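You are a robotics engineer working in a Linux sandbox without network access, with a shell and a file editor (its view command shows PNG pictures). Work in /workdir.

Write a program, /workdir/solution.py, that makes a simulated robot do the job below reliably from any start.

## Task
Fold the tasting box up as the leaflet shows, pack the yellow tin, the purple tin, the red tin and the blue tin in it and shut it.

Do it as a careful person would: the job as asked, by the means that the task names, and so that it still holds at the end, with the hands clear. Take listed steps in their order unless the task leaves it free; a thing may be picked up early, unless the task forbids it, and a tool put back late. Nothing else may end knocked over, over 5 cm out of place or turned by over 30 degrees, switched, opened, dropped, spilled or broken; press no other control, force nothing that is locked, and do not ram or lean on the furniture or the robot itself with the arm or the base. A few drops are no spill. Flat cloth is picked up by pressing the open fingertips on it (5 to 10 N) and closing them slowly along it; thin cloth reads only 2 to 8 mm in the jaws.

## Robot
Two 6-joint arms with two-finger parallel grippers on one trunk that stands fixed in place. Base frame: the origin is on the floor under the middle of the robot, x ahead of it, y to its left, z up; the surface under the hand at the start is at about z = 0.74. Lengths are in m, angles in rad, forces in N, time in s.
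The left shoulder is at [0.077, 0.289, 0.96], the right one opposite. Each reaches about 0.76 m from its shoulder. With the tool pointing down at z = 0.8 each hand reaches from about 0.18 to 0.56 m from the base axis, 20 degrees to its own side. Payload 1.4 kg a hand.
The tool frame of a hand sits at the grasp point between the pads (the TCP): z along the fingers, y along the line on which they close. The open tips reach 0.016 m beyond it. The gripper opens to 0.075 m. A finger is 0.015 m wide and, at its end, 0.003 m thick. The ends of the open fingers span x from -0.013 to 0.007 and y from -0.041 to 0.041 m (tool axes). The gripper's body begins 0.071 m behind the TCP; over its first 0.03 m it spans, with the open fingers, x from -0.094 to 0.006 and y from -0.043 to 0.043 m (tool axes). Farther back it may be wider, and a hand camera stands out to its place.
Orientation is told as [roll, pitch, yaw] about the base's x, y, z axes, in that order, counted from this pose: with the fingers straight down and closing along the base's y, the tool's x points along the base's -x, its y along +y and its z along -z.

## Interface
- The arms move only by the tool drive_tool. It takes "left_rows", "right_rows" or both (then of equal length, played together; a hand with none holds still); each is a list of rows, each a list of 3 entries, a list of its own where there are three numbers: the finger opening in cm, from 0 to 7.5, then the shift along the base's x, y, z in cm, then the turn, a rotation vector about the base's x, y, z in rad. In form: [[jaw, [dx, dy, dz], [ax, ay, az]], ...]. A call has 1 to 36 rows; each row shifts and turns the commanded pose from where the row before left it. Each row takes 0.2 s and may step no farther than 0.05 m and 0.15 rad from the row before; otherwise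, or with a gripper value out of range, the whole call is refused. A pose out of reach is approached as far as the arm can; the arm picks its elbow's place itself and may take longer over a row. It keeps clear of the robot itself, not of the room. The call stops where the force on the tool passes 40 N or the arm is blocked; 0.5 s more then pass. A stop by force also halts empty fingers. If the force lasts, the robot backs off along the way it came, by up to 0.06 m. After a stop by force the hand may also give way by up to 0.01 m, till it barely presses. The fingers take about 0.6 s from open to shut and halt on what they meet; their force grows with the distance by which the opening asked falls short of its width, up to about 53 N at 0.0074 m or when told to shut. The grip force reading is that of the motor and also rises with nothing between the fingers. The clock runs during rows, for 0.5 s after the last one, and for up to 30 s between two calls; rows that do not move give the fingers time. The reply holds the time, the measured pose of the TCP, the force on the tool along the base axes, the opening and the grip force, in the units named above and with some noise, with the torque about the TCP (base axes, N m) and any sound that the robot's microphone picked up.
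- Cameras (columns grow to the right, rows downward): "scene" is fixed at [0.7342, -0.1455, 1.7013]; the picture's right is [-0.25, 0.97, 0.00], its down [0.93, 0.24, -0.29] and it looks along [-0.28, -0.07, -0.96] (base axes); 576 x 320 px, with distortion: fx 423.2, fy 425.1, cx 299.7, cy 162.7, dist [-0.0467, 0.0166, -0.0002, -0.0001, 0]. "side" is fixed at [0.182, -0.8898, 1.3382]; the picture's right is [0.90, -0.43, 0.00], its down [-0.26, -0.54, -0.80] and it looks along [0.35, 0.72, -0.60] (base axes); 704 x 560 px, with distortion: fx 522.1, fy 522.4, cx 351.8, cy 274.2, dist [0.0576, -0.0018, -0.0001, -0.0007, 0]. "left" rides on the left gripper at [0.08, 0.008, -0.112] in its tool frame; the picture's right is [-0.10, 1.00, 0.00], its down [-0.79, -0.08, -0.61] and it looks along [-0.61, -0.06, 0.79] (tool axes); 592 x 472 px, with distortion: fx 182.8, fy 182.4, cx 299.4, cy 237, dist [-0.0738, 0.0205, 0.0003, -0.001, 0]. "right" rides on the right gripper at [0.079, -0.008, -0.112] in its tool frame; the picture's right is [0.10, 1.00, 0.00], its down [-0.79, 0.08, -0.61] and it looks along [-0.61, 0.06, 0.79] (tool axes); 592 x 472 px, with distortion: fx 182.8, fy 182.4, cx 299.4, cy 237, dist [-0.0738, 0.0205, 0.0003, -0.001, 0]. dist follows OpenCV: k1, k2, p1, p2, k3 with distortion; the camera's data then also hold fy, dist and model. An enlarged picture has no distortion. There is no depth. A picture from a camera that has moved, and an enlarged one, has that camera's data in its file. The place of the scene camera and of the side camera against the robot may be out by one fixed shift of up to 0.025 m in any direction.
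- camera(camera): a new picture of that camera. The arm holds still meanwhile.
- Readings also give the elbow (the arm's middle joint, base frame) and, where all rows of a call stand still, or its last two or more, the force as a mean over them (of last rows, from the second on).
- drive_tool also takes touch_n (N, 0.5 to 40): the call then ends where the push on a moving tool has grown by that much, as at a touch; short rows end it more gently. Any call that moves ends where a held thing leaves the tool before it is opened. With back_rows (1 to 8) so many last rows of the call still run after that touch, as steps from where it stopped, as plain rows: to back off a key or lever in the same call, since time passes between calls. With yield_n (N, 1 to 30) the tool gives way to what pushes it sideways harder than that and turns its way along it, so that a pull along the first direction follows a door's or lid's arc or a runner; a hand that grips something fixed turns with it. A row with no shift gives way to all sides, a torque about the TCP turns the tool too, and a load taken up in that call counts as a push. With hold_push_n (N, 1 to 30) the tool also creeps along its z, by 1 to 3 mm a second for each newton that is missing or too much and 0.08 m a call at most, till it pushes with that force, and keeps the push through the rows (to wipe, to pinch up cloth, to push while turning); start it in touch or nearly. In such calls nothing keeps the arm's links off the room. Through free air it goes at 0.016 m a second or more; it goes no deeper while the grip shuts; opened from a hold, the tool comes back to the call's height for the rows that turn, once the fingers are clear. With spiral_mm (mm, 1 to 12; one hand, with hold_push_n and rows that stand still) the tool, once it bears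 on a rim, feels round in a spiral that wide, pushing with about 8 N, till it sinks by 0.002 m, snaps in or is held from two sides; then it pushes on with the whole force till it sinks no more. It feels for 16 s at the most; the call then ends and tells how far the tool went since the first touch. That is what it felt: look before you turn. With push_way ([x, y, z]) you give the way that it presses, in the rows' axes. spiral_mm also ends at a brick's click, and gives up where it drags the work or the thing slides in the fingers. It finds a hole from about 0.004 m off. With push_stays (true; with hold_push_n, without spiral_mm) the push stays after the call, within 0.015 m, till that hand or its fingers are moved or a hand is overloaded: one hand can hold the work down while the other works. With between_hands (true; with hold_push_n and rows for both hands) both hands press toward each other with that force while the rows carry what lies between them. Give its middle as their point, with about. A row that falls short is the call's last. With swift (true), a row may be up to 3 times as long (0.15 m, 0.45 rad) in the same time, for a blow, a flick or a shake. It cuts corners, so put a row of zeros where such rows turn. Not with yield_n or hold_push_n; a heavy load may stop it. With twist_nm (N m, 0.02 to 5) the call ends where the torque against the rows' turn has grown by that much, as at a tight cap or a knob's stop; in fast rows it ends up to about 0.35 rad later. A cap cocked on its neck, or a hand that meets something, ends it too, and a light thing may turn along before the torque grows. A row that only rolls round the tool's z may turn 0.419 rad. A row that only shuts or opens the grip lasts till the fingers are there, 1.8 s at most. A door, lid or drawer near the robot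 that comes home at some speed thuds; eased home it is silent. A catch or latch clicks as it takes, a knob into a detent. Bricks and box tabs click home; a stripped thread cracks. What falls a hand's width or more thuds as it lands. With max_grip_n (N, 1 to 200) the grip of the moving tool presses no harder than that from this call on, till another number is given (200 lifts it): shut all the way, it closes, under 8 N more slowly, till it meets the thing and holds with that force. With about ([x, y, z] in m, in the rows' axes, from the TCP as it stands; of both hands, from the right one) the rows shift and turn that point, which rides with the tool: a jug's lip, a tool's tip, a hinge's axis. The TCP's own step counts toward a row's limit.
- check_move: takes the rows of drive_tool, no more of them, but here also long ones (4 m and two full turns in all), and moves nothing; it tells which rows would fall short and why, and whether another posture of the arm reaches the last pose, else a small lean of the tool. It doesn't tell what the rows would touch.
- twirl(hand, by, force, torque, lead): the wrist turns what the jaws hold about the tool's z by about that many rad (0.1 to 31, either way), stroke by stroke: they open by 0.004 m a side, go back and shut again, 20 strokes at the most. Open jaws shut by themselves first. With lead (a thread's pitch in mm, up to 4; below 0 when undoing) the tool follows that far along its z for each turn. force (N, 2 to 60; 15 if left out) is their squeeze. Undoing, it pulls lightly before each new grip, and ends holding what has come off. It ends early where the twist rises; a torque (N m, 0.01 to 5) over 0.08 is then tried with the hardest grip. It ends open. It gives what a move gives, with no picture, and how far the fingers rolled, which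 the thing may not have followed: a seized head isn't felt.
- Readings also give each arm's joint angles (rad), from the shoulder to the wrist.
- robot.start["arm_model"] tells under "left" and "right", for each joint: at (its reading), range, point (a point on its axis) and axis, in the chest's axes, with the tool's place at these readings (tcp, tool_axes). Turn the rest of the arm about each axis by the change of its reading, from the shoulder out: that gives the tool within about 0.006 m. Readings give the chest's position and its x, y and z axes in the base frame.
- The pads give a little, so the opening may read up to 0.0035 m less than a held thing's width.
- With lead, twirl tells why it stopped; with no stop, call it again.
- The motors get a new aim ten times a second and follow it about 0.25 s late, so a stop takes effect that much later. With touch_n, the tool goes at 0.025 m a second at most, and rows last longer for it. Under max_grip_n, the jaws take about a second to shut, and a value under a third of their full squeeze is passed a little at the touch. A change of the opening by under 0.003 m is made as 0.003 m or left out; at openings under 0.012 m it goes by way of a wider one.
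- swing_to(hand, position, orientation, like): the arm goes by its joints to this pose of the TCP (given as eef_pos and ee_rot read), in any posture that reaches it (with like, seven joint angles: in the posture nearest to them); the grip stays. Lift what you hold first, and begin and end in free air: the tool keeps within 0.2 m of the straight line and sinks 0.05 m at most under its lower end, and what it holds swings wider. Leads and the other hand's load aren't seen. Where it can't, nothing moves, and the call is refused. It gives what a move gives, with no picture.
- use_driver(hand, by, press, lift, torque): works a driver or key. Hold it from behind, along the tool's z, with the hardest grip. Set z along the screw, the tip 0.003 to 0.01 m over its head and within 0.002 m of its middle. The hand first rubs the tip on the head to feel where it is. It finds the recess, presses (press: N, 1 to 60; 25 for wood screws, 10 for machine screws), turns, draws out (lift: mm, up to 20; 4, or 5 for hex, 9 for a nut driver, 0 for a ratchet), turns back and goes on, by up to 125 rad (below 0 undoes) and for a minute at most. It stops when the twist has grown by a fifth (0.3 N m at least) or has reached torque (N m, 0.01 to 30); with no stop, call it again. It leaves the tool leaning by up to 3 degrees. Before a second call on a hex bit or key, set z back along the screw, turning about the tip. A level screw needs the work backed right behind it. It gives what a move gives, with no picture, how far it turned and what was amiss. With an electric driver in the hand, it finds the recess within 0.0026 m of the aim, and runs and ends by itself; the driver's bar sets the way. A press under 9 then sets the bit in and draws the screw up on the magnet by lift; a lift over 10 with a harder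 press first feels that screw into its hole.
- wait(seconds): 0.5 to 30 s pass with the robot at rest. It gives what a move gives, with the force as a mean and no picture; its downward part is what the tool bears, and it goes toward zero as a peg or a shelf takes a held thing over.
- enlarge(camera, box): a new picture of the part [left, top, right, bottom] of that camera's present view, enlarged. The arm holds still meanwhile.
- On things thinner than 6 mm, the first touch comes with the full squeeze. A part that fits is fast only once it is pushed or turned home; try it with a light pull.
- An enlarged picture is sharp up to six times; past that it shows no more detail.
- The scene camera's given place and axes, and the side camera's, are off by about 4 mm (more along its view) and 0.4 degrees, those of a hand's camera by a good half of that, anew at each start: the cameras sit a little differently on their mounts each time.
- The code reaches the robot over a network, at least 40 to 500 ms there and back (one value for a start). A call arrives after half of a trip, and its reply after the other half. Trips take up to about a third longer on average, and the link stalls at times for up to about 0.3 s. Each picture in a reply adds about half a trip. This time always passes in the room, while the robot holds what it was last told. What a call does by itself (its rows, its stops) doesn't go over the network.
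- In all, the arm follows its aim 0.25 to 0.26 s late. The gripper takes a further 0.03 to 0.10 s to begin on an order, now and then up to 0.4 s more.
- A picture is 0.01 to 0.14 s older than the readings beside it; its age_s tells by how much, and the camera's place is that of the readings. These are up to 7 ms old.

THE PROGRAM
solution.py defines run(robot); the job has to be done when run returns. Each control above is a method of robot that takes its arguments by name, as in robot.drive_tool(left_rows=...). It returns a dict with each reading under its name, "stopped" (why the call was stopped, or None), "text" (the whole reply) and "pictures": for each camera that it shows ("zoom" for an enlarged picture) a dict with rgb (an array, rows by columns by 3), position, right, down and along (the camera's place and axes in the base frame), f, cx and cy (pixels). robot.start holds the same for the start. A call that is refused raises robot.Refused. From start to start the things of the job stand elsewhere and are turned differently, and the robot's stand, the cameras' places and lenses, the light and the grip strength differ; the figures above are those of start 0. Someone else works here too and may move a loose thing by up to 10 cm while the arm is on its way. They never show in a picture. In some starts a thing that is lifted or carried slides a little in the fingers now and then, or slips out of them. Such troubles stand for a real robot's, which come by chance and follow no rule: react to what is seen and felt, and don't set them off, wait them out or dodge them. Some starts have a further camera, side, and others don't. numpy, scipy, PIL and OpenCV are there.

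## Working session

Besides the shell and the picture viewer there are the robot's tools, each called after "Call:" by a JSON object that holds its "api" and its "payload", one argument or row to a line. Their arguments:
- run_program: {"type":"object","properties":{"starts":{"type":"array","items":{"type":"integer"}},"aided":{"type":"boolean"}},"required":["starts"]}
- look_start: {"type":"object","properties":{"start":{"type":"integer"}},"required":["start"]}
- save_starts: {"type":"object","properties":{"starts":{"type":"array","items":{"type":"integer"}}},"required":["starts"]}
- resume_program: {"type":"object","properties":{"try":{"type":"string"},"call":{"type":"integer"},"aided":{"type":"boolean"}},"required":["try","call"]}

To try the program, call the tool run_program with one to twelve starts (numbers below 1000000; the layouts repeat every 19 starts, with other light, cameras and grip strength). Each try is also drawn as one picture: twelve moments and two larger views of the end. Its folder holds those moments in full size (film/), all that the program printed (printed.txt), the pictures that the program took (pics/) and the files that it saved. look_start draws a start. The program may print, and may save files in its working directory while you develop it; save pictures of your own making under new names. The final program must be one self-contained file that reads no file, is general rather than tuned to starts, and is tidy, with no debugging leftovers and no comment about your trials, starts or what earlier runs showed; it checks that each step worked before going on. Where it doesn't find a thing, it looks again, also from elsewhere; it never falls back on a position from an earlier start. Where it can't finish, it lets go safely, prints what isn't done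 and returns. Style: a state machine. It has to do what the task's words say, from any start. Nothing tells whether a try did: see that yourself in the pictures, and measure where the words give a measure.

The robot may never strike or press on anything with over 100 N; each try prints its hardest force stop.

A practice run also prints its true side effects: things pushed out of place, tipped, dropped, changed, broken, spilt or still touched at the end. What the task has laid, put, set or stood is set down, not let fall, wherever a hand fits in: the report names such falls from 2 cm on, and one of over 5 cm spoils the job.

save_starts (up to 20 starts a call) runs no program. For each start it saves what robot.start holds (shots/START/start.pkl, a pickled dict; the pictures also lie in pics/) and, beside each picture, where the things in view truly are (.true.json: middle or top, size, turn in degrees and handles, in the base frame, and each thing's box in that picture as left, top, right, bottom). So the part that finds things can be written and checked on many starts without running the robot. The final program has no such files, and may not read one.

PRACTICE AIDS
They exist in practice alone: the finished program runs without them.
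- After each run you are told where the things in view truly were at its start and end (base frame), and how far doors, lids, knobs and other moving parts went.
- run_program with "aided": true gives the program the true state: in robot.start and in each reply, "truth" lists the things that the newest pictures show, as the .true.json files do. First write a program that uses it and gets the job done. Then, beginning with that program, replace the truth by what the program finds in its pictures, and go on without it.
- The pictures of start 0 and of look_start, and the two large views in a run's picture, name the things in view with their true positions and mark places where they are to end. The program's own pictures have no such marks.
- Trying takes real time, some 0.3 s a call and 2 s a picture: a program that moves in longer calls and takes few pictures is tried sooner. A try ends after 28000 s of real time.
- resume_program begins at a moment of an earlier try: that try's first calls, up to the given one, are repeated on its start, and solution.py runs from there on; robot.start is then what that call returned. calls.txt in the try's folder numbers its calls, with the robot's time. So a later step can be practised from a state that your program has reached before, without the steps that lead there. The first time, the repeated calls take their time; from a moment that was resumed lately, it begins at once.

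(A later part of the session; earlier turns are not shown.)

View /workdir/dev/ov3.png

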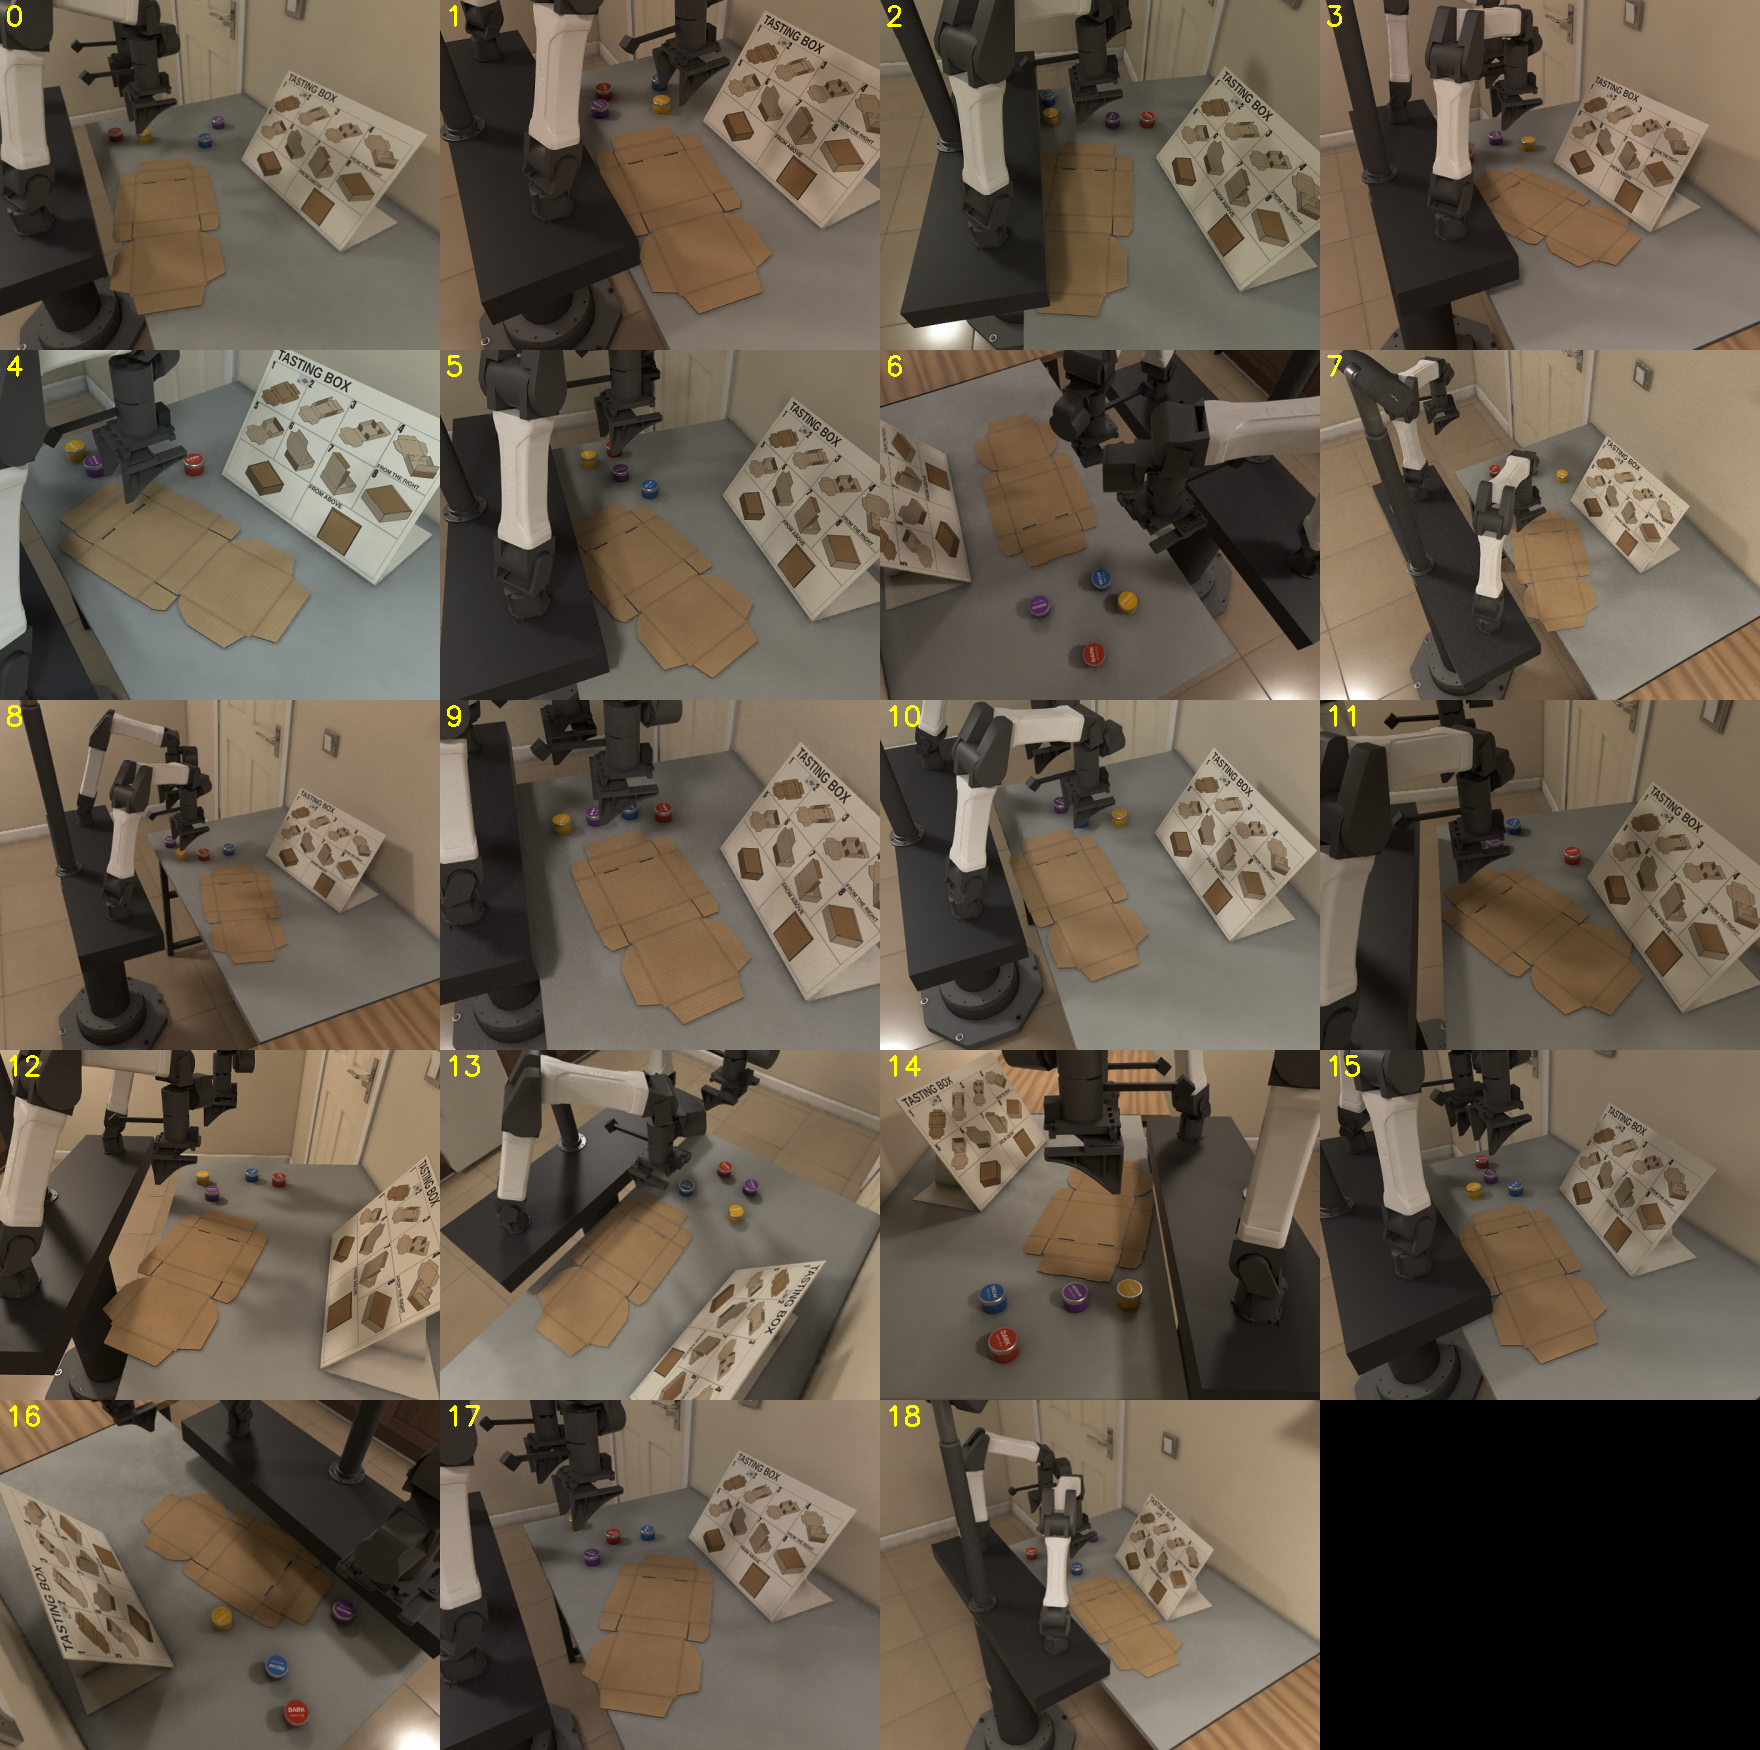

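View /workdir/runs/002_start0/film.png

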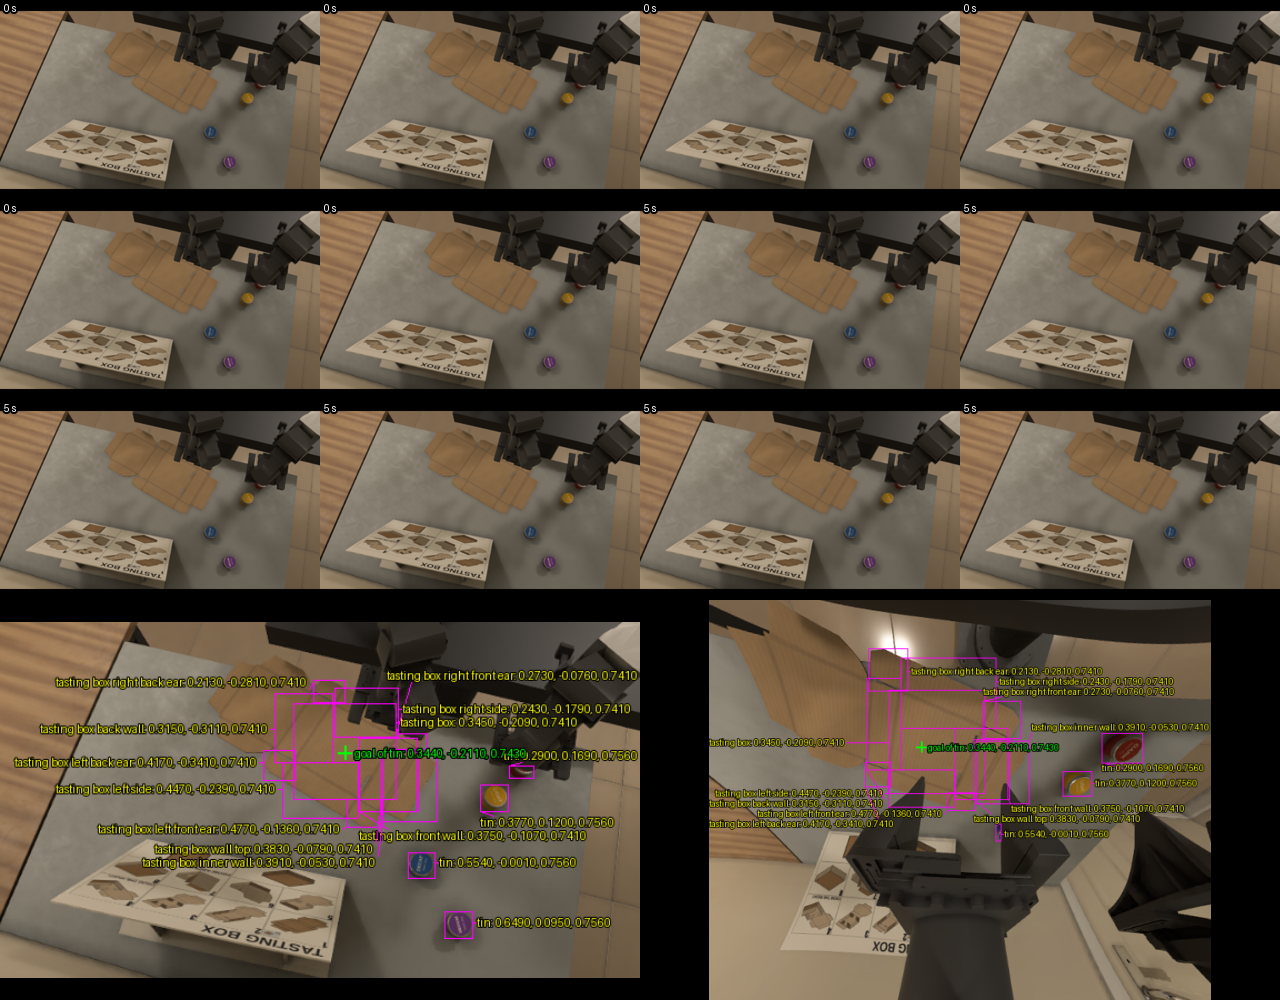

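```bash
cd /workdir; python3 -c "import mujoco" ; pip list 2>/dev/null | head -50; which gcc g++ cc; cat > dev/geo.py <<'EOF'
import pickle, json, numpy as np, cv2, glob, collections
acc=collections.defaultdict(list)
for s in range(19):
    th={}
    for f in glob.glob(f'shots/{s}/pics/*.true.json'):
        for t in json.load(open(f))['things']:
            th[t['name']]=t
    c=np.array(th['tasting box']['centre'])
    d=np.array(th['tasting box inner wall']['centre'])-np.array(th['tasting box back wall']['centre']); d[2]=0; u=d/np.linalg.norm(d)
    v=np.cross([0,0,1],u)
    R=np.array([u,v,[0,0,1]])
    for n,t in th.items():
        if n.startswith('tasting box '):
            for k in('centre','pivot','top'):
                if k in t: acc[n,k].append(R@(np.array(t[k])-c))
            if 'handles' in t: acc[n,'handle'].append(R@(np.array(t['handles'][0])-c))
            if 'axis' in t: acc[n,'axis'].append(R@(np.array(t['axis']))/1000)
for k,v in acc.items(): print(k,len(v),np.round(np.mean(v,0)*1000,1),np.round(np.std(v,0)*1000,1))
EOF
python3 dev/geo.py
```

```text
which: no gcc in (/usr/local/sbin:/usr/local/bin:/usr/sbin:/usr/bin:/sbin:/bin)
which: no g++ in (/usr/local/sbin:/usr/local/bin:/usr/sbin:/usr/bin:/sbin:/bin)
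which: no cc in (/usr/local/sbin:/usr/local/bin:/usr/sbin:/usr/bin:/sbin:/bin)
Traceback (most recent call last):
  File "/workdir/dev/geo.py", line 9, in <module>
    d=np.array(th['tasting box inner wall']['centre'])-np.array(th['tasting box back wall']['centre']); d[2]=0; u=d/np.linalg.norm(d)
               ~~^^^^^^^^^^^^^^^^^^^^^^^^^^
KeyError: 'tasting box inner wall'
```

```bash
cd /workdir; cat > solution.py <<'EOF'
import numpy as np, cv2, pickle
def run(robot):
    s = robot.start
    p = s['pictures']['side']
    th={t['name']:t for t in s['truth']}
    c=np.array(th['tasting box']['centre'])
    d=np.array(th['tasting box inner wall']['centre'])-np.array(th['tasting box back wall']['centre']); d[2]=0; u=d/np.linalg.norm(d)
    v=np.cross([0,0,1],u)
    def px(P):
        q=P-p['position']; z=q@p['along']
        return np.array([p['cx']+p['f']*(q@p['right'])/z,p['cy']+p['f']*(q@p['down'])/z])
    r=robot.drive_tool(left_rows=[[7.5,[0,3,2],[0,0,0]]]*6,right_rows=[[7.5,[-0.5,-4,2],[0,0,0]]]*6)
    print(r['text'], r['pictures'].keys())
    for (a,b,w) in [(-0.07,0,200),(0.11,0.06,60),(0.11,-0.06,60),(-0.1,0.06,60),(-0.1,-0.06,60),(-0.25,0.06,60),(-0.25,-0.06,60)]:
        x,y=px(c+a*u+b*v)
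        r=robot.enlarge(camera='side',box=[int(max(0,x-w*1.25)),int(max(0,y-w)),int(min(704,x+w*1.25)),int(min(560,y+w))])
EOF
```

```text
(no output)
```

Call:
{"api": "run_program", "payload": {
  "starts": [6],
  "aided": true
}}

```text
start 6: the program ran to its end; ended at 3 s after 8 calls; force stops 0; side effects: none; picture: runs/003_start6/film.png
truly, at the start (base frame, m): tasting box middle [0.491, -0.192, 0.741], turned 174.0 degrees; tin middle [0.417, 0.178, 0.756], turned -164.0 degrees; tasting box inside top [0.491, -0.194, 0.743], turned 174.0 degrees; tin middle [0.601, 0.094, 0.756], turned -10.0 degrees; tin middle [0.538, 0.246, 0.756], turned -106.0 degrees; tin middle [0.446, 0.102, 0.756], turned -104.0 degrees; tasting box right front ear middle [0.396, -0.075, 0.741], turned to -0.0 degrees (shut 90.0, open 0.0); tasting box right side middle [0.385, -0.181, 0.741], turned to -0.0 degrees (shut 90.0, open 0.0); tasting box front wall middle [0.502, -0.086, 0.741], turned to -0.0 degrees (shut 90.0, open 0.0); tasting box right back ear middle [0.374, -0.287, 0.741], turned to 0.0 degrees (shut 90.0, open 0.0); tasting box wall top middle [0.505, -0.058, 0.741], turned to -0.0 degrees (shut 90.0, open 0.0); tasting box inner wall middle [0.508, -0.03, 0.741], turned to 0.0 degrees (shut 90.0, open 0.0); tasting box back wall middle [0.48, -0.299, 0.741], turned to -0.0 degrees (shut 90.0, open 0.0); tasting box left front ear middle [0.608, -0.096, 0.741], turned to -0.0 degrees (shut 90.0, open 0.0); tasting box right lid wing middle [0.374, -0.393, 0.741], turned to 0.0 degrees (shut 90.0, open 0.0); tasting box left side middle [0.597, -0.203, 0.741], turned to -0.0 degrees (shut 90.0, open 0.0)
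truly, at the end (base frame, m): tasting box middle [0.491, -0.192, 0.741], turned 174.0 degrees; tin middle [0.417, 0.178, 0.756], turned -164.0 degrees; tasting box inside top [0.491, -0.194, 0.743], turned 174.0 degrees; tin middle [0.601, 0.094, 0.756], turned -10.0 degrees; tin middle [0.538, 0.246, 0.756], turned -106.0 degrees; tin middle [0.446, 0.102, 0.756], turned -104.0 degrees; tasting box right side middle [0.385, -0.181, 0.741], turned to -0.0 degrees (shut 90.0, open 0.0); tasting box right back ear middle [0.374, -0.287, 0.741], turned to 0.0 degrees (shut 90.0, open 0.0); tasting box right front ear middle [0.396, -0.075, 0.741], turned to -0.0 degrees (shut 90.0, open 0.0); tasting box back wall middle [0.48, -0.299, 0.741], turned to -0.0 degrees (shut 90.0, open 0.0); tasting box front wall middle [0.502, -0.086, 0.741], turned to -0.0 degrees (shut 90.0, open 0.0); tasting box right lid wing middle [0.374, -0.393, 0.741], turned to 0.0 degrees (shut 90.0, open 0.0); tasting box wall top middle [0.505, -0.058, 0.741], turned to -0.0 degrees (shut 90.0, open 0.0); tasting box inner wall middle [0.508, -0.03, 0.741], turned to 0.0 degrees (shut 90.0, open 0.0); tasting box lid middle [0.47, -0.4, 0.741], turned to 0.0 degrees (shut 90.0, open 0.0); tasting box left side middle [0.597, -0.203, 0.741], turned to -0.0 degrees (shut 90.0, open 0.0)
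truly, parts that move: tasting box right front ear turns from 90 (shut) to 0 (open) degrees: -0 at the start, -0 to -0 on the way, -0 at the end; tasting box right side turns from 90 (shut) to 0 (open) degrees: -0 at the start, -0 to -0 on the way, -0 at the end; tasting box front wall turns from 90 (shut) to 0 (open) degrees: -0 at the start, -0 to -0 on the way, -0 at the end; tasting box right back ear turns from 90 (shut) to 0 (open) degrees: 0 at the start, 0 to 0 on the way, 0 at the end; tasting box wall top turns from 90 (shut) to 0 (open) degrees: -0 at the start, -0 to -0 on the way, -0 at the end; tasting box inner wall turns from 90 (shut) to 0 (open) degrees: 0 at the start, 0 to 0 on the way, 0 at the end; tasting box back wall turns from 90 (shut) to 0 (open) degrees: -0 at the start, -0 to -0 on the way, -0 at the end; tasting box left front ear turns from 90 (shut) to 0 (open) degrees: -0 at the start, -0 to -0 on the way, -0 at the end
t: 1.0
left_eef_pos: [0.3057, 0.1731, 1.0289]
left_ee_rot: [-0.007, 0.002, 0.002]
left_wrist_force: [-0.6, 0.3, -1.0]
left_ft_torque: [-0.02, -0.02, 0.02]
left_finger_gap: 0.0751
left_grip_force: 0.0
left_joint angles: [0.408, 0.185, 0.0, 1.428, 1.527, 1.564, 0.41]
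left_elbow: [0.1228, 0.2729, 1.2192]
left hand out of reach, approached as far as the arm can: row 2 (row 2: joint 4 at its end (1 is at the shoulder); short by 0.023 m and 0.0 rad)
right_eef_pos: [0.3103, -0.1828, 0.9891]
right_ee_rot: [0.007, -0.005, 0.0]
right_wrist_force: [-0.1, -1.1, 0.0]
right_ft_torque: [0.01, -0.09, -0.03]
right_finger_gap: 0.0751
right_grip_force: 0.1
right_joint angles: [0.377, 0.162, 0.0, 1.611, 1.36, 1.566, 0.377]
right_elbow: [0.1179, -0.277, 1.2199]
left joints allow a turn about the tool's z of: [2.618, -1.571]
right joints allow a turn about the tool's z of: [1.745, -2.618]
chest position: [0.0, 0.0001, 0.96]
chest axes: [[1.0, 0.0, 0.0], [0.0, 1.0, 0.0], [0.0, 0.0, 1.0]] dict_keys([])
```

```bash
cd /workdir; cat > dev/rect.py <<'EOF'
import json, numpy as np, cv2
run='runs/003_start6'
th={t['name']:t for t in json.load(open('shots/6/pics/000_scene.true.json'))['things']}
for f in ('side','right','left'):
    th.update({t['name']:t for t in json.load(open(f'shots/6/pics/000_{f}.true.json'))['things']})
c=np.array(th['tasting box']['centre']);c[2]=0.743
d=np.array(th['tasting box inner wall']['centre'])-np.array(th['tasting box back wall']['centre']); d[2]=0; u=d/np.linalg.norm(d)
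v=np.cross([0,0,1],u)
S=3.0
U,V=np.meshgrid(np.arange(-350,210,1/S),np.arange(150,-150,-1/S))
P=c+U[...,None]*u/1000+V[...,None]*v/1000
out=np.zeros(U.shape+(3,),np.uint8)
for i in range(2,9):
    try: j=json.load(open(f'{run}/pics/{i-1:03d}_zoom.json'))
    except Exception as e: print(e); continue
    im=cv2.imread(f'{run}/pics/{i-1:03d}_zoom.png')
    q=P-np.array(j['position']); z=q@np.array(j['along'])
    x=(j['cx']+j['f']*(q@np.array(j['right']))/z).astype(np.float32); y=(j['cy']+j['f']*(q@np.array(j['down']))/z).astype(np.float32)
    w=cv2.remap(im,x,y,cv2.INTER_CUBIC)
    m=(x>1)&(y>1)&(x<im.shape[1]-2)&(y<im.shape[0]-2)
    out[m]=w[m]
out=np.clip(out*1.6,0,255).astype(np.uint8)
cv2.imwrite('dev/rect_raw.png',out)
for a in range(-350,210,50):
    cv2.line(out,(int((a+350)*S),0),(int((a+350)*S),12),(0,255,255),1); cv2.putText(out,str(a),(int((a+350)*S),25),0,0.4,(0,255,255))
for a in range(-150,150,50):
    cv2.line(out,(0,int((150-a)*S)),(12,int((150-a)*S)),(0,255,255),1); cv2.putText(out,str(a),(15,int((150-a)*S)),0,0.4,(0,255,255))
cv2.imwrite('dev/rect.png',out)
EOF
ls runs/003_start6/pics; python3 dev/rect.py
```

```text
000_left.json
000_left.png
000_right.json
000_right.png
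000_scene.json
000_scene.png
000_side.json
000_side.png
002_zoom.json
002_zoom.png
003_zoom.json
003_zoom.png
004_zoom.json
004_zoom.png
005_zoom.json
005_zoom.png
006_zoom.json
006_zoom.png
007_zoom.json
007_zoom.png
008_zoom.json
008_zoom.png
[Errno 2] No such file or directory: 'runs/003_start6/pics/001_zoom.json'
```

View /workdir/dev/rect.png

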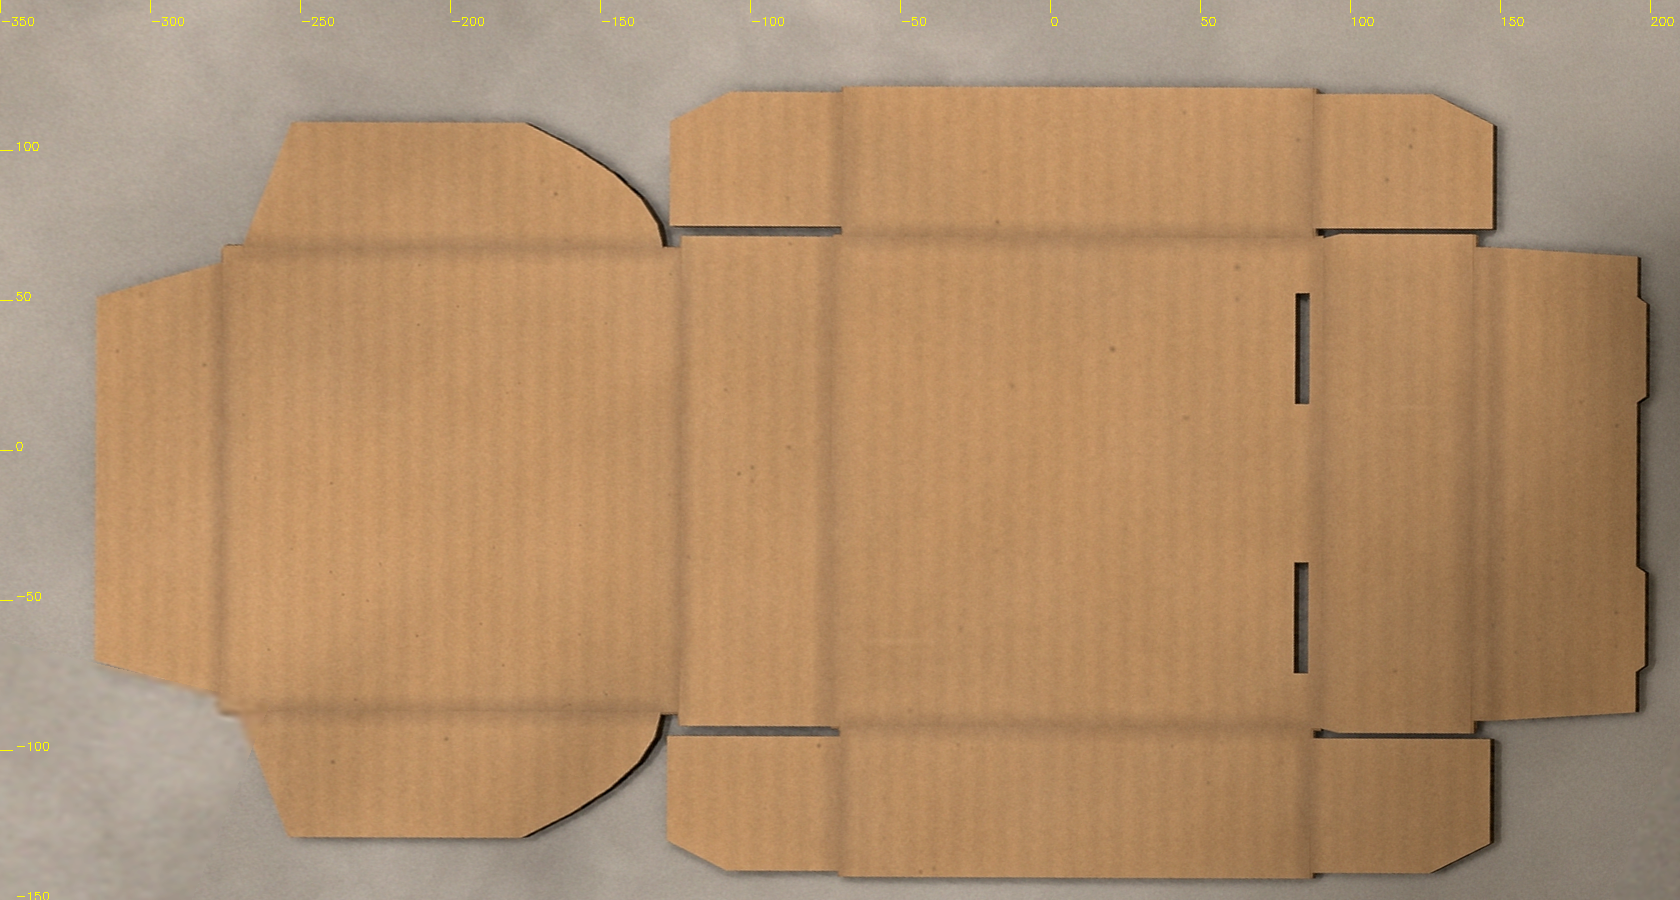

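```bash
cd /workdir; cat > dev/kin0.py <<'EOF'
import pickle, numpy as np
from scipy.spatial.transform import Rotation as Ro
np.set_printoptions(precision=4,suppress=True,linewidth=150)
def move(m,q):
    P=np.array(m['point']);A=np.array(m['axis']);tcp=np.array(m['tcp']);T=np.array(m['tool_axes']).T
    for i in range(7):
        if i==2: continue
        R=Ro.from_rotvec(A[i]/np.linalg.norm(A[i])*(q[i]-m['at'][i])).as_matrix()
        o=P[i].copy()
        P[i+1:]=(P[i+1:]-o)@R.T+o;A[i+1:]=A[i+1:]@R.T;tcp=R@(tcp-o)+o;T=R@T
    return P,A,tcp,T
for h in('left','right'):
    L=[]
    for s in range(19):
        d=pickle.load(open(f'shots/{s}/start.pkl','rb'))
        P,A,tcp,T=move(d['arm_model'][h],[0,0,0,np.pi/2,0,np.pi/2,0])
        L.append(np.vstack([P,A,tcp,T]))
    L=np.array(L);print(h);print(np.hstack([L.mean(0),L.std(0)]))
    print(d['arm_model'][h]['range'])
EOF
python3 dev/kin0.py
```

```text
left
[[ 0.06    0.3    -0.0409  0.      0.      0.    ]
 [ 0.08    0.3    -0.      0.      0.      0.    ]
 [ 0.08    0.3    -0.      0.      0.      0.    ]
 [ 0.08    0.3     0.264   0.      0.      0.    ]
 [ 0.325   0.3     0.324   0.      0.      0.    ]
 [ 0.399   0.3     0.3635  0.      0.      0.0001]
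 [ 0.4343  0.3     0.324   0.      0.      0.0001]
 [ 0.      0.     -1.      0.      0.      0.    ]
 [-0.      1.      0.      0.0001  0.      0.    ]
 [ 0.      0.      0.      0.      0.      0.    ]
 [-0.      1.     -0.      0.0001  0.      0.    ]
 [-0.      1.     -0.      0.0001  0.      0.    ]
 [ 0.     -0.      1.      0.0001  0.      0.    ]
 [-1.     -0.      0.      0.      0.0001  0.0001]
 [ 0.5653  0.3     0.28    0.      0.      0.0001]
 [-0.     -0.      1.      0.0001  0.0001  0.    ]
 [ 0.      1.      0.      0.0001  0.      0.0001]
 [-1.      0.     -0.      0.      0.0001  0.0001]]
[[-2.58309, 3.01942], [-1.53589, 2.05949], [0.0, 0.0], [0.03491, 3.05433], [-1.53589, 1.53589], [0.03491, 3.10669], [-2.05949, 2.05949]]
right
[[ 0.06   -0.3    -0.0409  0.      0.      0.    ]
 [ 0.08   -0.3     0.      0.      0.      0.    ]
 [ 0.08   -0.3     0.      0.      0.      0.    ]
 [ 0.08   -0.3     0.264   0.      0.      0.    ]
 [ 0.325  -0.3     0.324   0.      0.      0.    ]
 [ 0.399  -0.3     0.3635  0.0001  0.      0.    ]
 [ 0.4343 -0.3     0.324   0.      0.      0.    ]
 [ 0.      0.      1.      0.      0.      0.    ]
 [ 0.      1.      0.      0.0001  0.      0.    ]
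 [ 0.      0.      0.      0.      0.      0.    ]
 [ 0.      1.     -0.      0.0001  0.      0.    ]
 [ 0.      1.     -0.      0.0001  0.      0.    ]
 [-0.      0.     -1.      0.0001  0.      0.    ]
 [ 1.     -0.     -0.      0.      0.0001  0.0001]
 [ 0.5653 -0.3     0.28    0.0001  0.      0.0001]
 [-0.      0.      1.      0.0001  0.0001  0.    ]
 [ 0.      1.     -0.      0.0001  0.      0.0001]
 [-1.      0.     -0.      0.      0.0001  0.0001]]
[[-2.58309, 3.01942], [-1.53589, 2.05949], [0.0, 0.0], [0.03491, 3.05433], [-1.53589, 1.53589], [0.03491, 3.10669], [-2.05949, 2.05949]]
```

```bash
cd /workdir; cat > dev/lib0.py <<'EOF'
import numpy as np, cv2, pickle
from scipy.spatial.transform import Rotation as Ro
np.set_printoptions(precision=4,suppress=True,linewidth=170)
DOWN=np.diag([-1.,1.,-1.])
def rv(v): return Ro.from_rotvec(v).as_matrix()
def rpy(e): return Ro.from_euler('xyz',e).as_matrix()@DOWN
def logR(R): return Ro.from_matrix(R).as_rotvec()
X,Y,Z=np.eye(3)
rad=np.radians
def ik(hand,p,R):
    s=1 if hand=='left' else -1
    W=p-0.1663*R[:,2]-0.044*R[:,0]-np.array([0.06,0.3*s,0.96])
    q1=np.arctan2(W[1],W[0]); Q=rv(-q1*Z)@R; z=Q[:,2]
    a=np.arcsin(np.clip(z[1],-1,1)); pit=np.arctan2(-z[2],z[0])
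    if pit<-np.pi/2: pit+=2*np.pi
    x=(rv(pit*Y)@rv(a*Z)).T@Q[:,0]
    q6=np.arctan2(x[1],-x[2])
    r=np.hypot(W[0],W[1])-0.02-0.074*np.cos(pit); h=W[2]+0.074*np.sin(pit)
    L1,L2=0.264,np.hypot(0.245,0.06); d=np.hypot(r,h)
    c=(L1*L1+d*d-L2*L2)/(2*L1*d); e=(L1*L1+L2*L2-d*d)/(2*L1*L2)
    if abs(c)>1 or abs(e)>1: return None
    q2=np.arctan2(r,h)-np.arccos(c); q3=np.pi-np.arccos(e)+np.arctan2(0.06,0.245)
    q4=pit-q2-(q3-np.pi/2)
    return np.array([q1,q2,q3,q4,a,q6])
class Bot:
    def __init__(s,robot):
        s.r=robot; s.last=robot.start; s.cmd={}; s.jaw={}
        for h in('left','right'):
            s.cmd[h]=s.pose(h); s.jaw[h]=min(7.5,s.last[h+'_finger_gap']*100)
    def pose(s,h): return np.array(s.last[h+'_eef_pos']),rpy(s.last[h+'_ee_rot'])
    def rows(s,h,pts,step=0.03,turn=0.12):
        p,R=s.cmd[h]; out=[]
        for w in pts:
            q,S=w[0],w[1]; j=w[2] if len(w)>2 and w[2] is not None else s.jaw[h]
            d=np.array(q)-p; a=logR(S@R.T); n=max(1,int(np.ceil(max(np.linalg.norm(d)/step,np.linalg.norm(a)/turn))))
            out+=[[float(j),(d*100/n).tolist(),(a/n).tolist()]]*n
            p,R=np.array(q),S; s.jaw[h]=j
        s.cmd[h]=(p,R); return out
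    def go(s,h,pts,step=0.03,turn=0.12,say=True,**k):
        rows=s.rows(h,pts,step,turn)
        for i in range(0,len(rows),36):
            s.last=s.r.drive_tool(**{h+'_rows':rows[i:i+36]},**k)
            if s.last['stopped']: break
        if say: s.say(h)
        return s.last
    def say(s,h):
        p,R=s.pose(h); L=s.last
        extra=[l for l in L['text'].split('\n') if not l.startswith(('left_','right_','t:','chest','left joints','right joints'))]
        print(h[0],'t%.1f'%L['t'],'pos',p,'err',np.round((p-s.cmd[h][0])*1000,1),np.round(np.degrees(logR(R@s.cmd[h][1].T)),1),'F',L[h+'_wrist_force'],'gap',L[h+'_finger_gap'],L[h+'_grip_force'],L['stopped'] or '',extra or '')
    def zoom(s,cam,P,half):
        p=s.r.start['pictures'][cam] if cam in('scene','side') and cam in s.r.start.get('pictures',{}) else s.r.camera(camera=cam)['pictures'][cam]
        q=np.array(P)-p['position']; z=q@p['along']; H,W=p['rgb'].shape[:2]
        x,y=p['cx']+p['f']*(q@p['right'])/z,p['cy']+p['f']*(q@p['down'])/z; w=p['f']*half/z
        r=s.r.enlarge(camera=cam,box=[int(max(0,x-w*W/H)),int(max(0,y-w)),int(min(W,x+w*W/H)),int(min(H,y+w))])
        s.last=r
        return r['pictures']['zoom']
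EOF
cat > dev/e1.py <<'EOF'
def run(robot):
    b=Bot(robot)
    for h in('left','right'): print(ik(h,*b.pose(h)),b.last[h+'_joint angles'])
    P=np.array([0.36,0.25,0.93])
    b.go('right',[([0.3,-0.25,0.95],DOWN)])
    b.go('left',[(P,DOWN)])
    b.go('left',[(P,DOWN)])
    b.go('left',[(P,DOWN)])
    for i in range(3): b.go('left',[(P+[0,0,-0.002*(i+1)],DOWN)])
    for i in range(3): b.go('left',[(P+[0.002*(i+1),0,-0.006],DOWN)])
    for i in range(3): b.go('left',[(P+[0.006,0.002*(i+1),-0.006],DOWN)])
    P=np.array([0.3,0.3,1.0])
    for tilt,yaw,j in[(0,0,7.5),(0,90,7.5),(0,90,0),(0,-90,0),(0,0,0)]:
        R=rv(rad(35)*X)@rv(rad(yaw)*Z)@DOWN
        b.go('left',[(P,R,j),(P,R,j),(P,R,j),(P,R,j)])
        print(ik('left',*b.pose('left')),b.last['left_joint angles'])
        b.zoom('side',P-R[:,2]*0.07-R[:,0]*0.02,0.11)
        b.zoom('side',P-R[:,2]*0.015,0.04)
        pickle.dump({k:v for k,v in b.last.items()},open(f'g_{yaw}_{j}.pkl','wb'))
    robot.camera(camera='left')
EOF
cat dev/lib0.py dev/e1.py > solution.py
```

```text
(no output)
```

Call:
{"api": "run_program", "payload": {
  "starts": [14],
  "aided": true
}}

```text
start 14: the program ran to its end; ended at 38 s after 29 calls; force stops 0; side effects: none; picture: runs/004_start14/film.png
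truly, at the start (base frame, m): tasting box middle [0.311, -0.061, 0.741], turned 169.0 degrees; tin middle [0.237, 0.182, 0.756], turned 109.0 degrees; tasting box inside top [0.311, -0.063, 0.743], turned 169.0 degrees; tin middle [0.337, 0.193, 0.756], turned 121.0 degrees; tin middle [0.447, 0.299, 0.756], turned 118.0 degrees; tin middle [0.488, 0.197, 0.756], turned 111.0 degrees; tasting box right side middle [0.207, -0.04, 0.741], turned to -0.0 degrees (shut 90.0, open 0.0); tasting box back wall middle [0.29, -0.166, 0.741], turned to -0.0 degrees (shut 90.0, open 0.0); tasting box right back ear middle [0.186, -0.144, 0.741], turned to 0.0 degrees (shut 90.0, open 0.0); tasting box front wall middle [0.332, 0.044, 0.741], turned to -0.0 degrees (shut 90.0, open 0.0); tasting box right front ear middle [0.228, 0.065, 0.741], turned to -0.0 degrees (shut 90.0, open 0.0); tasting box wall top middle [0.338, 0.071, 0.741], turned to -0.0 degrees (shut 90.0, open 0.0); tasting box left side middle [0.416, -0.082, 0.741], turned to -0.0 degrees (shut 90.0, open 0.0); tasting box inner wall middle [0.343, 0.099, 0.741], turned to 0.0 degrees (shut 90.0, open 0.0); tasting box left back ear middle [0.395, -0.186, 0.741], turned to 0.0 degrees (shut 90.0, open 0.0); tasting box left front ear middle [0.437, 0.023, 0.741], turned to -0.0 degrees (shut 90.0, open 0.0)
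truly, at the end (base frame, m): tasting box middle [0.311, -0.061, 0.741], turned 169.0 degrees; tin middle [0.237, 0.182, 0.756], turned 109.0 degrees; tasting box inside top [0.311, -0.063, 0.743], turned 169.0 degrees; tin middle [0.337, 0.193, 0.756], turned 121.0 degrees; tin middle [0.447, 0.299, 0.756], turned 118.0 degrees; tin middle [0.488, 0.197, 0.756], turned 111.0 degrees; tasting box lid middle [0.27, -0.265, 0.741], turned to 0.0 degrees (shut 90.0, open 0.0); tasting box left lid wing middle [0.364, -0.287, 0.741], turned to 0.0 degrees (shut 90.0, open 0.0); tasting box back wall middle [0.29, -0.166, 0.741], turned to -0.0 degrees (shut 90.0, open 0.0); tasting box left back ear middle [0.395, -0.186, 0.741], turned to 0.0 degrees (shut 90.0, open 0.0); tasting box lid flap middle [0.251, -0.36, 0.741], turned to 0.0 degrees (shut 90.0, open 0.0); tasting box right lid wing middle [0.175, -0.25, 0.741], turned to 0.0 degrees (shut 90.0, open 0.0); tasting box right back ear middle [0.186, -0.144, 0.741], turned to 0.0 degrees (shut 90.0, open 0.0); tasting box left side middle [0.416, -0.082, 0.741], turned to -0.0 degrees (shut 90.0, open 0.0); tasting box right side middle [0.207, -0.04, 0.741], turned to -0.0 degrees (shut 90.0, open 0.0); tasting box inner wall middle [0.343, 0.099, 0.741], turned to 0.0 degrees (shut 90.0, open 0.0)
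truly, parts that move: tasting box right side turns from 90 (shut) to 0 (open) degrees: -0 at the start, -0 to -0 on the way, -0 at the end; tasting box back wall turns from 90 (shut) to 0 (open) degrees: -0 at the start, -0 to -0 on the way, -0 at the end; tasting box right back ear turns from 90 (shut) to 0 (open) degrees: 0 at the start, 0 to 0 on the way, 0 at the end; tasting box front wall turns from 90 (shut) to 0 (open) degrees: -0 at the start, -0 to -0 on the way, -0 at the end; tasting box right front ear turns from 90 (shut) to 0 (open) degrees: -0 at the start, -0 to -0 on the way, -0 at the end; tasting box wall top turns from 90 (shut) to 0 (open) degrees: -0 at the start, -0 to -0 on the way, -0 at the end; tasting box left side turns from 90 (shut) to 0 (open) degrees: -0 at the start, -0 to -0 on the way, -0 at the end; tasting box inner wall turns from 90 (shut) to 0 (open) degrees: 0 at the start, 0 to 0 on the way, 0 at the end
  1.3617 -0.0063  0.7633] [0.768, 0.291, 0.0, 1.484, 1.361, 1.578, 0.764]
r t2.1 pos [ 0.3013 -0.2511  0.9506] err [ 1.3 -1.1  0.6] [-0.5  0.3  0.1] F [0.0, 1.1, 1.2] gap 0.0751 0.1  
l t3.8 pos [0.3592 0.2508 0.9304] err [-0.8  0.8  0.4] [0.1 0.1 0.1] F [-3.6, 0.8, -0.8] gap 0.0751 0.0  
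l t4.8 pos [0.3595 0.2507 0.9304] err [-0.5  0.7  0.4] [0.1 0.  0.1] F [-0.4, -0.3, -0.6] gap 0.0751 0.0  
l t5.7 pos [0.3596 0.2507 0.9304] err [-0.4  0.7  0.4] [0.1 0.  0.1] F [-0.8, -0.5, 0.2] gap 0.0751 0.1  
l t6.6 pos [0.3604 0.2508 0.9301] err [0.4 0.8 2.1] [ 0.1 -0.2  0.1] F [-0.3, -0.3, 0.2] gap 0.0751 0.1  
l t7.6 pos [0.3613 0.2507 0.9286] err [1.3 0.7 2.6] [ 0.1 -0.3  0.1] F [0.2, -0.3, 0.3] gap 0.0751 0.0  
l t8.5 pos [0.3601 0.2505 0.9257] err [0.1 0.5 1.7] [ 0.1 -0.2  0.1] F [0.3, -0.4, 0.5] gap 0.0751 0.1  
l t9.4 pos [0.3604 0.2503 0.9241] err [-1.6  0.3  0.1] [ 0.1  0.2 -0. ] F [-1.4, 0.5, -0.6] gap 0.0751 0.0  
l t10.4 pos [0.3636 0.2499 0.9244] err [-0.4 -0.1  0.4] [0.1 0.  0.1] F [-2.5, 0.4, -0.4] gap 0.0751 0.1  
l t11.4 pos [0.3653 0.2495 0.9235] err [-0.7 -0.5 -0.5] [0.1 0.  0. ] F [-1.0, 0.7, -0.2] gap 0.0751 0.1  
l t12.3 pos [0.3655 0.25   0.9235] err [-0.5 -2.  -0.5] [ 0.1 -0.1  0.1] F [-0.7, 0.5, 0.7] gap 0.0751 0.0  
l t13.3 pos [0.3659 0.2521 0.9235] err [-0.1 -1.9 -0.5] [ 0.1 -0.1  0.2] F [0.0, -0.2, -0.2] gap 0.0751 0.1  
l t14.3 pos [0.366  0.2547 0.9234] err [ 0.  -1.3 -0.6] [ 0.1 -0.1  0.2] F [-1.1, 0.1, 0.3] gap 0.0751 0.2  
l t16.8 pos [0.302  0.3    0.9995] err [ 2.   0.  -0.5] [-0.2  0.3  0.2] F [0.5, 0.8, 0.7] gap 0.0751 0.1  
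[-0.3186  0.1772  1.6805  1.5051  0.5701 -0.3861] [0.319, 0.178, 0.0, 1.681, 1.506, 2.14, 0.386]
l t21.6 pos [0.3022 0.3003 0.9991] err [ 2.2  0.3 -0.9] [-0.1  0.  -0.4] F [1.3, -1.5, -0.2] gap 0.0751 0.1  
[-0.2383 -0.0436  1.815   1.5289  0.5905 -1.8507] [0.239, -0.044, 0.0, 1.815, 1.531, 2.161, 1.852]
l t24.3 pos [0.3011 0.3002 0.999 ] err [ 1.1  0.2 -1. ] [-0.2 -0.3 -0.2] F [-0.5, -0.6, 0.5] gap 0.0 44.3  
[-0.2392 -0.0516  1.8223  1.526   0.5893 -1.8552] [0.241, -0.051, 0.0, 1.822, 1.527, 2.161, 1.857]
l t31.7 pos [0.3018 0.299  0.9994] err [ 1.8 -1.  -0.6] [ 0.1 -0.4  0.5] F [0.5, -0.7, 0.4] gap 0.0 44.0  
[-0.5013  0.1176  1.8604  1.4885  0.5295  0.9698] [0.501, 0.119, 0.0, 1.859, 1.489, 2.1, -0.97]
l t36.5 pos [0.2999 0.2978 0.997 ] err [-0.1 -2.2 -3. ] [-0.1  0.3 -0.1] F [-0.3, -0.7, -0.5] gap 0.0 44.0  
[-0.33    0.1727  1.6969  1.4976  0.5707 -0.3929] [0.33, 0.173, 0.0, 1.696, 1.497, 2.142, 0.393]
```

```bash
cd /workdir; cat > dev/mont.py <<'EOF'
import sys, glob, cv2, numpy as np
# usage: mont.py out cols width files...
out=sys.argv[1]; cols=int(sys.argv[2]); W=int(sys.argv[3]); fs=sys.argv[4:]
ims=[]
for f in fs:
    im=cv2.imread(f); im=cv2.resize(im,(W,int(im.shape[0]*W/im.shape[1])),interpolation=cv2.INTER_AREA if W<im.shape[1] else cv2.INTER_CUBIC)
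    im=(255*(im/255.)**0.7).astype(np.uint8)
    cv2.putText(im,f.split('/')[-1][:-4],(3,14),0,0.5,(0,255,255),1); ims.append(im)
H=max(i.shape[0] for i in ims)
ims=[np.vstack([i,np.zeros((H-i.shape[0],W,3),np.uint8)]) for i in ims]
while len(ims)%cols: ims.append(ims[0]*0)
cv2.imwrite(out,np.vstack([np.hstack(ims[i:i+cols]) for i in range(0,len(ims),cols)]))
EOF
ls runs/004_start14 runs/004_start14/pics; python3 dev/mont.py dev/m.png 4 480 runs/004_start14/pics/*zoom.png runs/004_start14/pics/029_left.png
```

```text
runs/004_start14:
calls.txt
film
film.png
g_-90_0.pkl
g_0_0.pkl
g_0_7.5.pkl
g_90_0.pkl
g_90_7.5.pkl
pics
printed.txt
solution.py

runs/004_start14/pics:
000_left.json
000_left.png
000_right.json
000_right.png
000_scene.json
000_scene.png
000_side.json
000_side.png
018_zoom.json
018_zoom.png
019_zoom.json
019_zoom.png
021_zoom.json
021_zoom.png
023_zoom.json
023_zoom.png
025_zoom.json
025_zoom.png
026_zoom.json
026_zoom.png
029_zoom.json
029_zoom.png
030_zoom.json
030_zoom.png
032_zoom.json
032_zoom.png
034_zoom.json
034_zoom.png
035_left.json
035_left.png[ WARN:0@0.167] global loadsave.cpp:275 findDecoder imread_('runs/004_start14/pics/029_left.png'): can't open/read file: check file path/integrity
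Traceback (most recent call last):
  File "/workdir/dev/mont.py", line 6, in <module>
    im=cv2.imread(f); im=cv2.resize(im,(W,int(im.shape[0]*W/im.shape[1])),interpolation=cv2.INTER_AREA if W<im.shape[1] else cv2.INTER_CUBIC)
                                              ^^^^^^^^
AttributeError: 'NoneType' object has no attribute 'shape'
```

View /workdir/dev/m.png

```text
The path /workdir/dev/m.png does not exist. Please provide a valid path.
```

```bash
cd /workdir; python3 dev/mont.py dev/m.png 4 480 runs/004_start14/pics/*zoom.png runs/004_start14/pics/035_left.png
```

```text
(no output)
```

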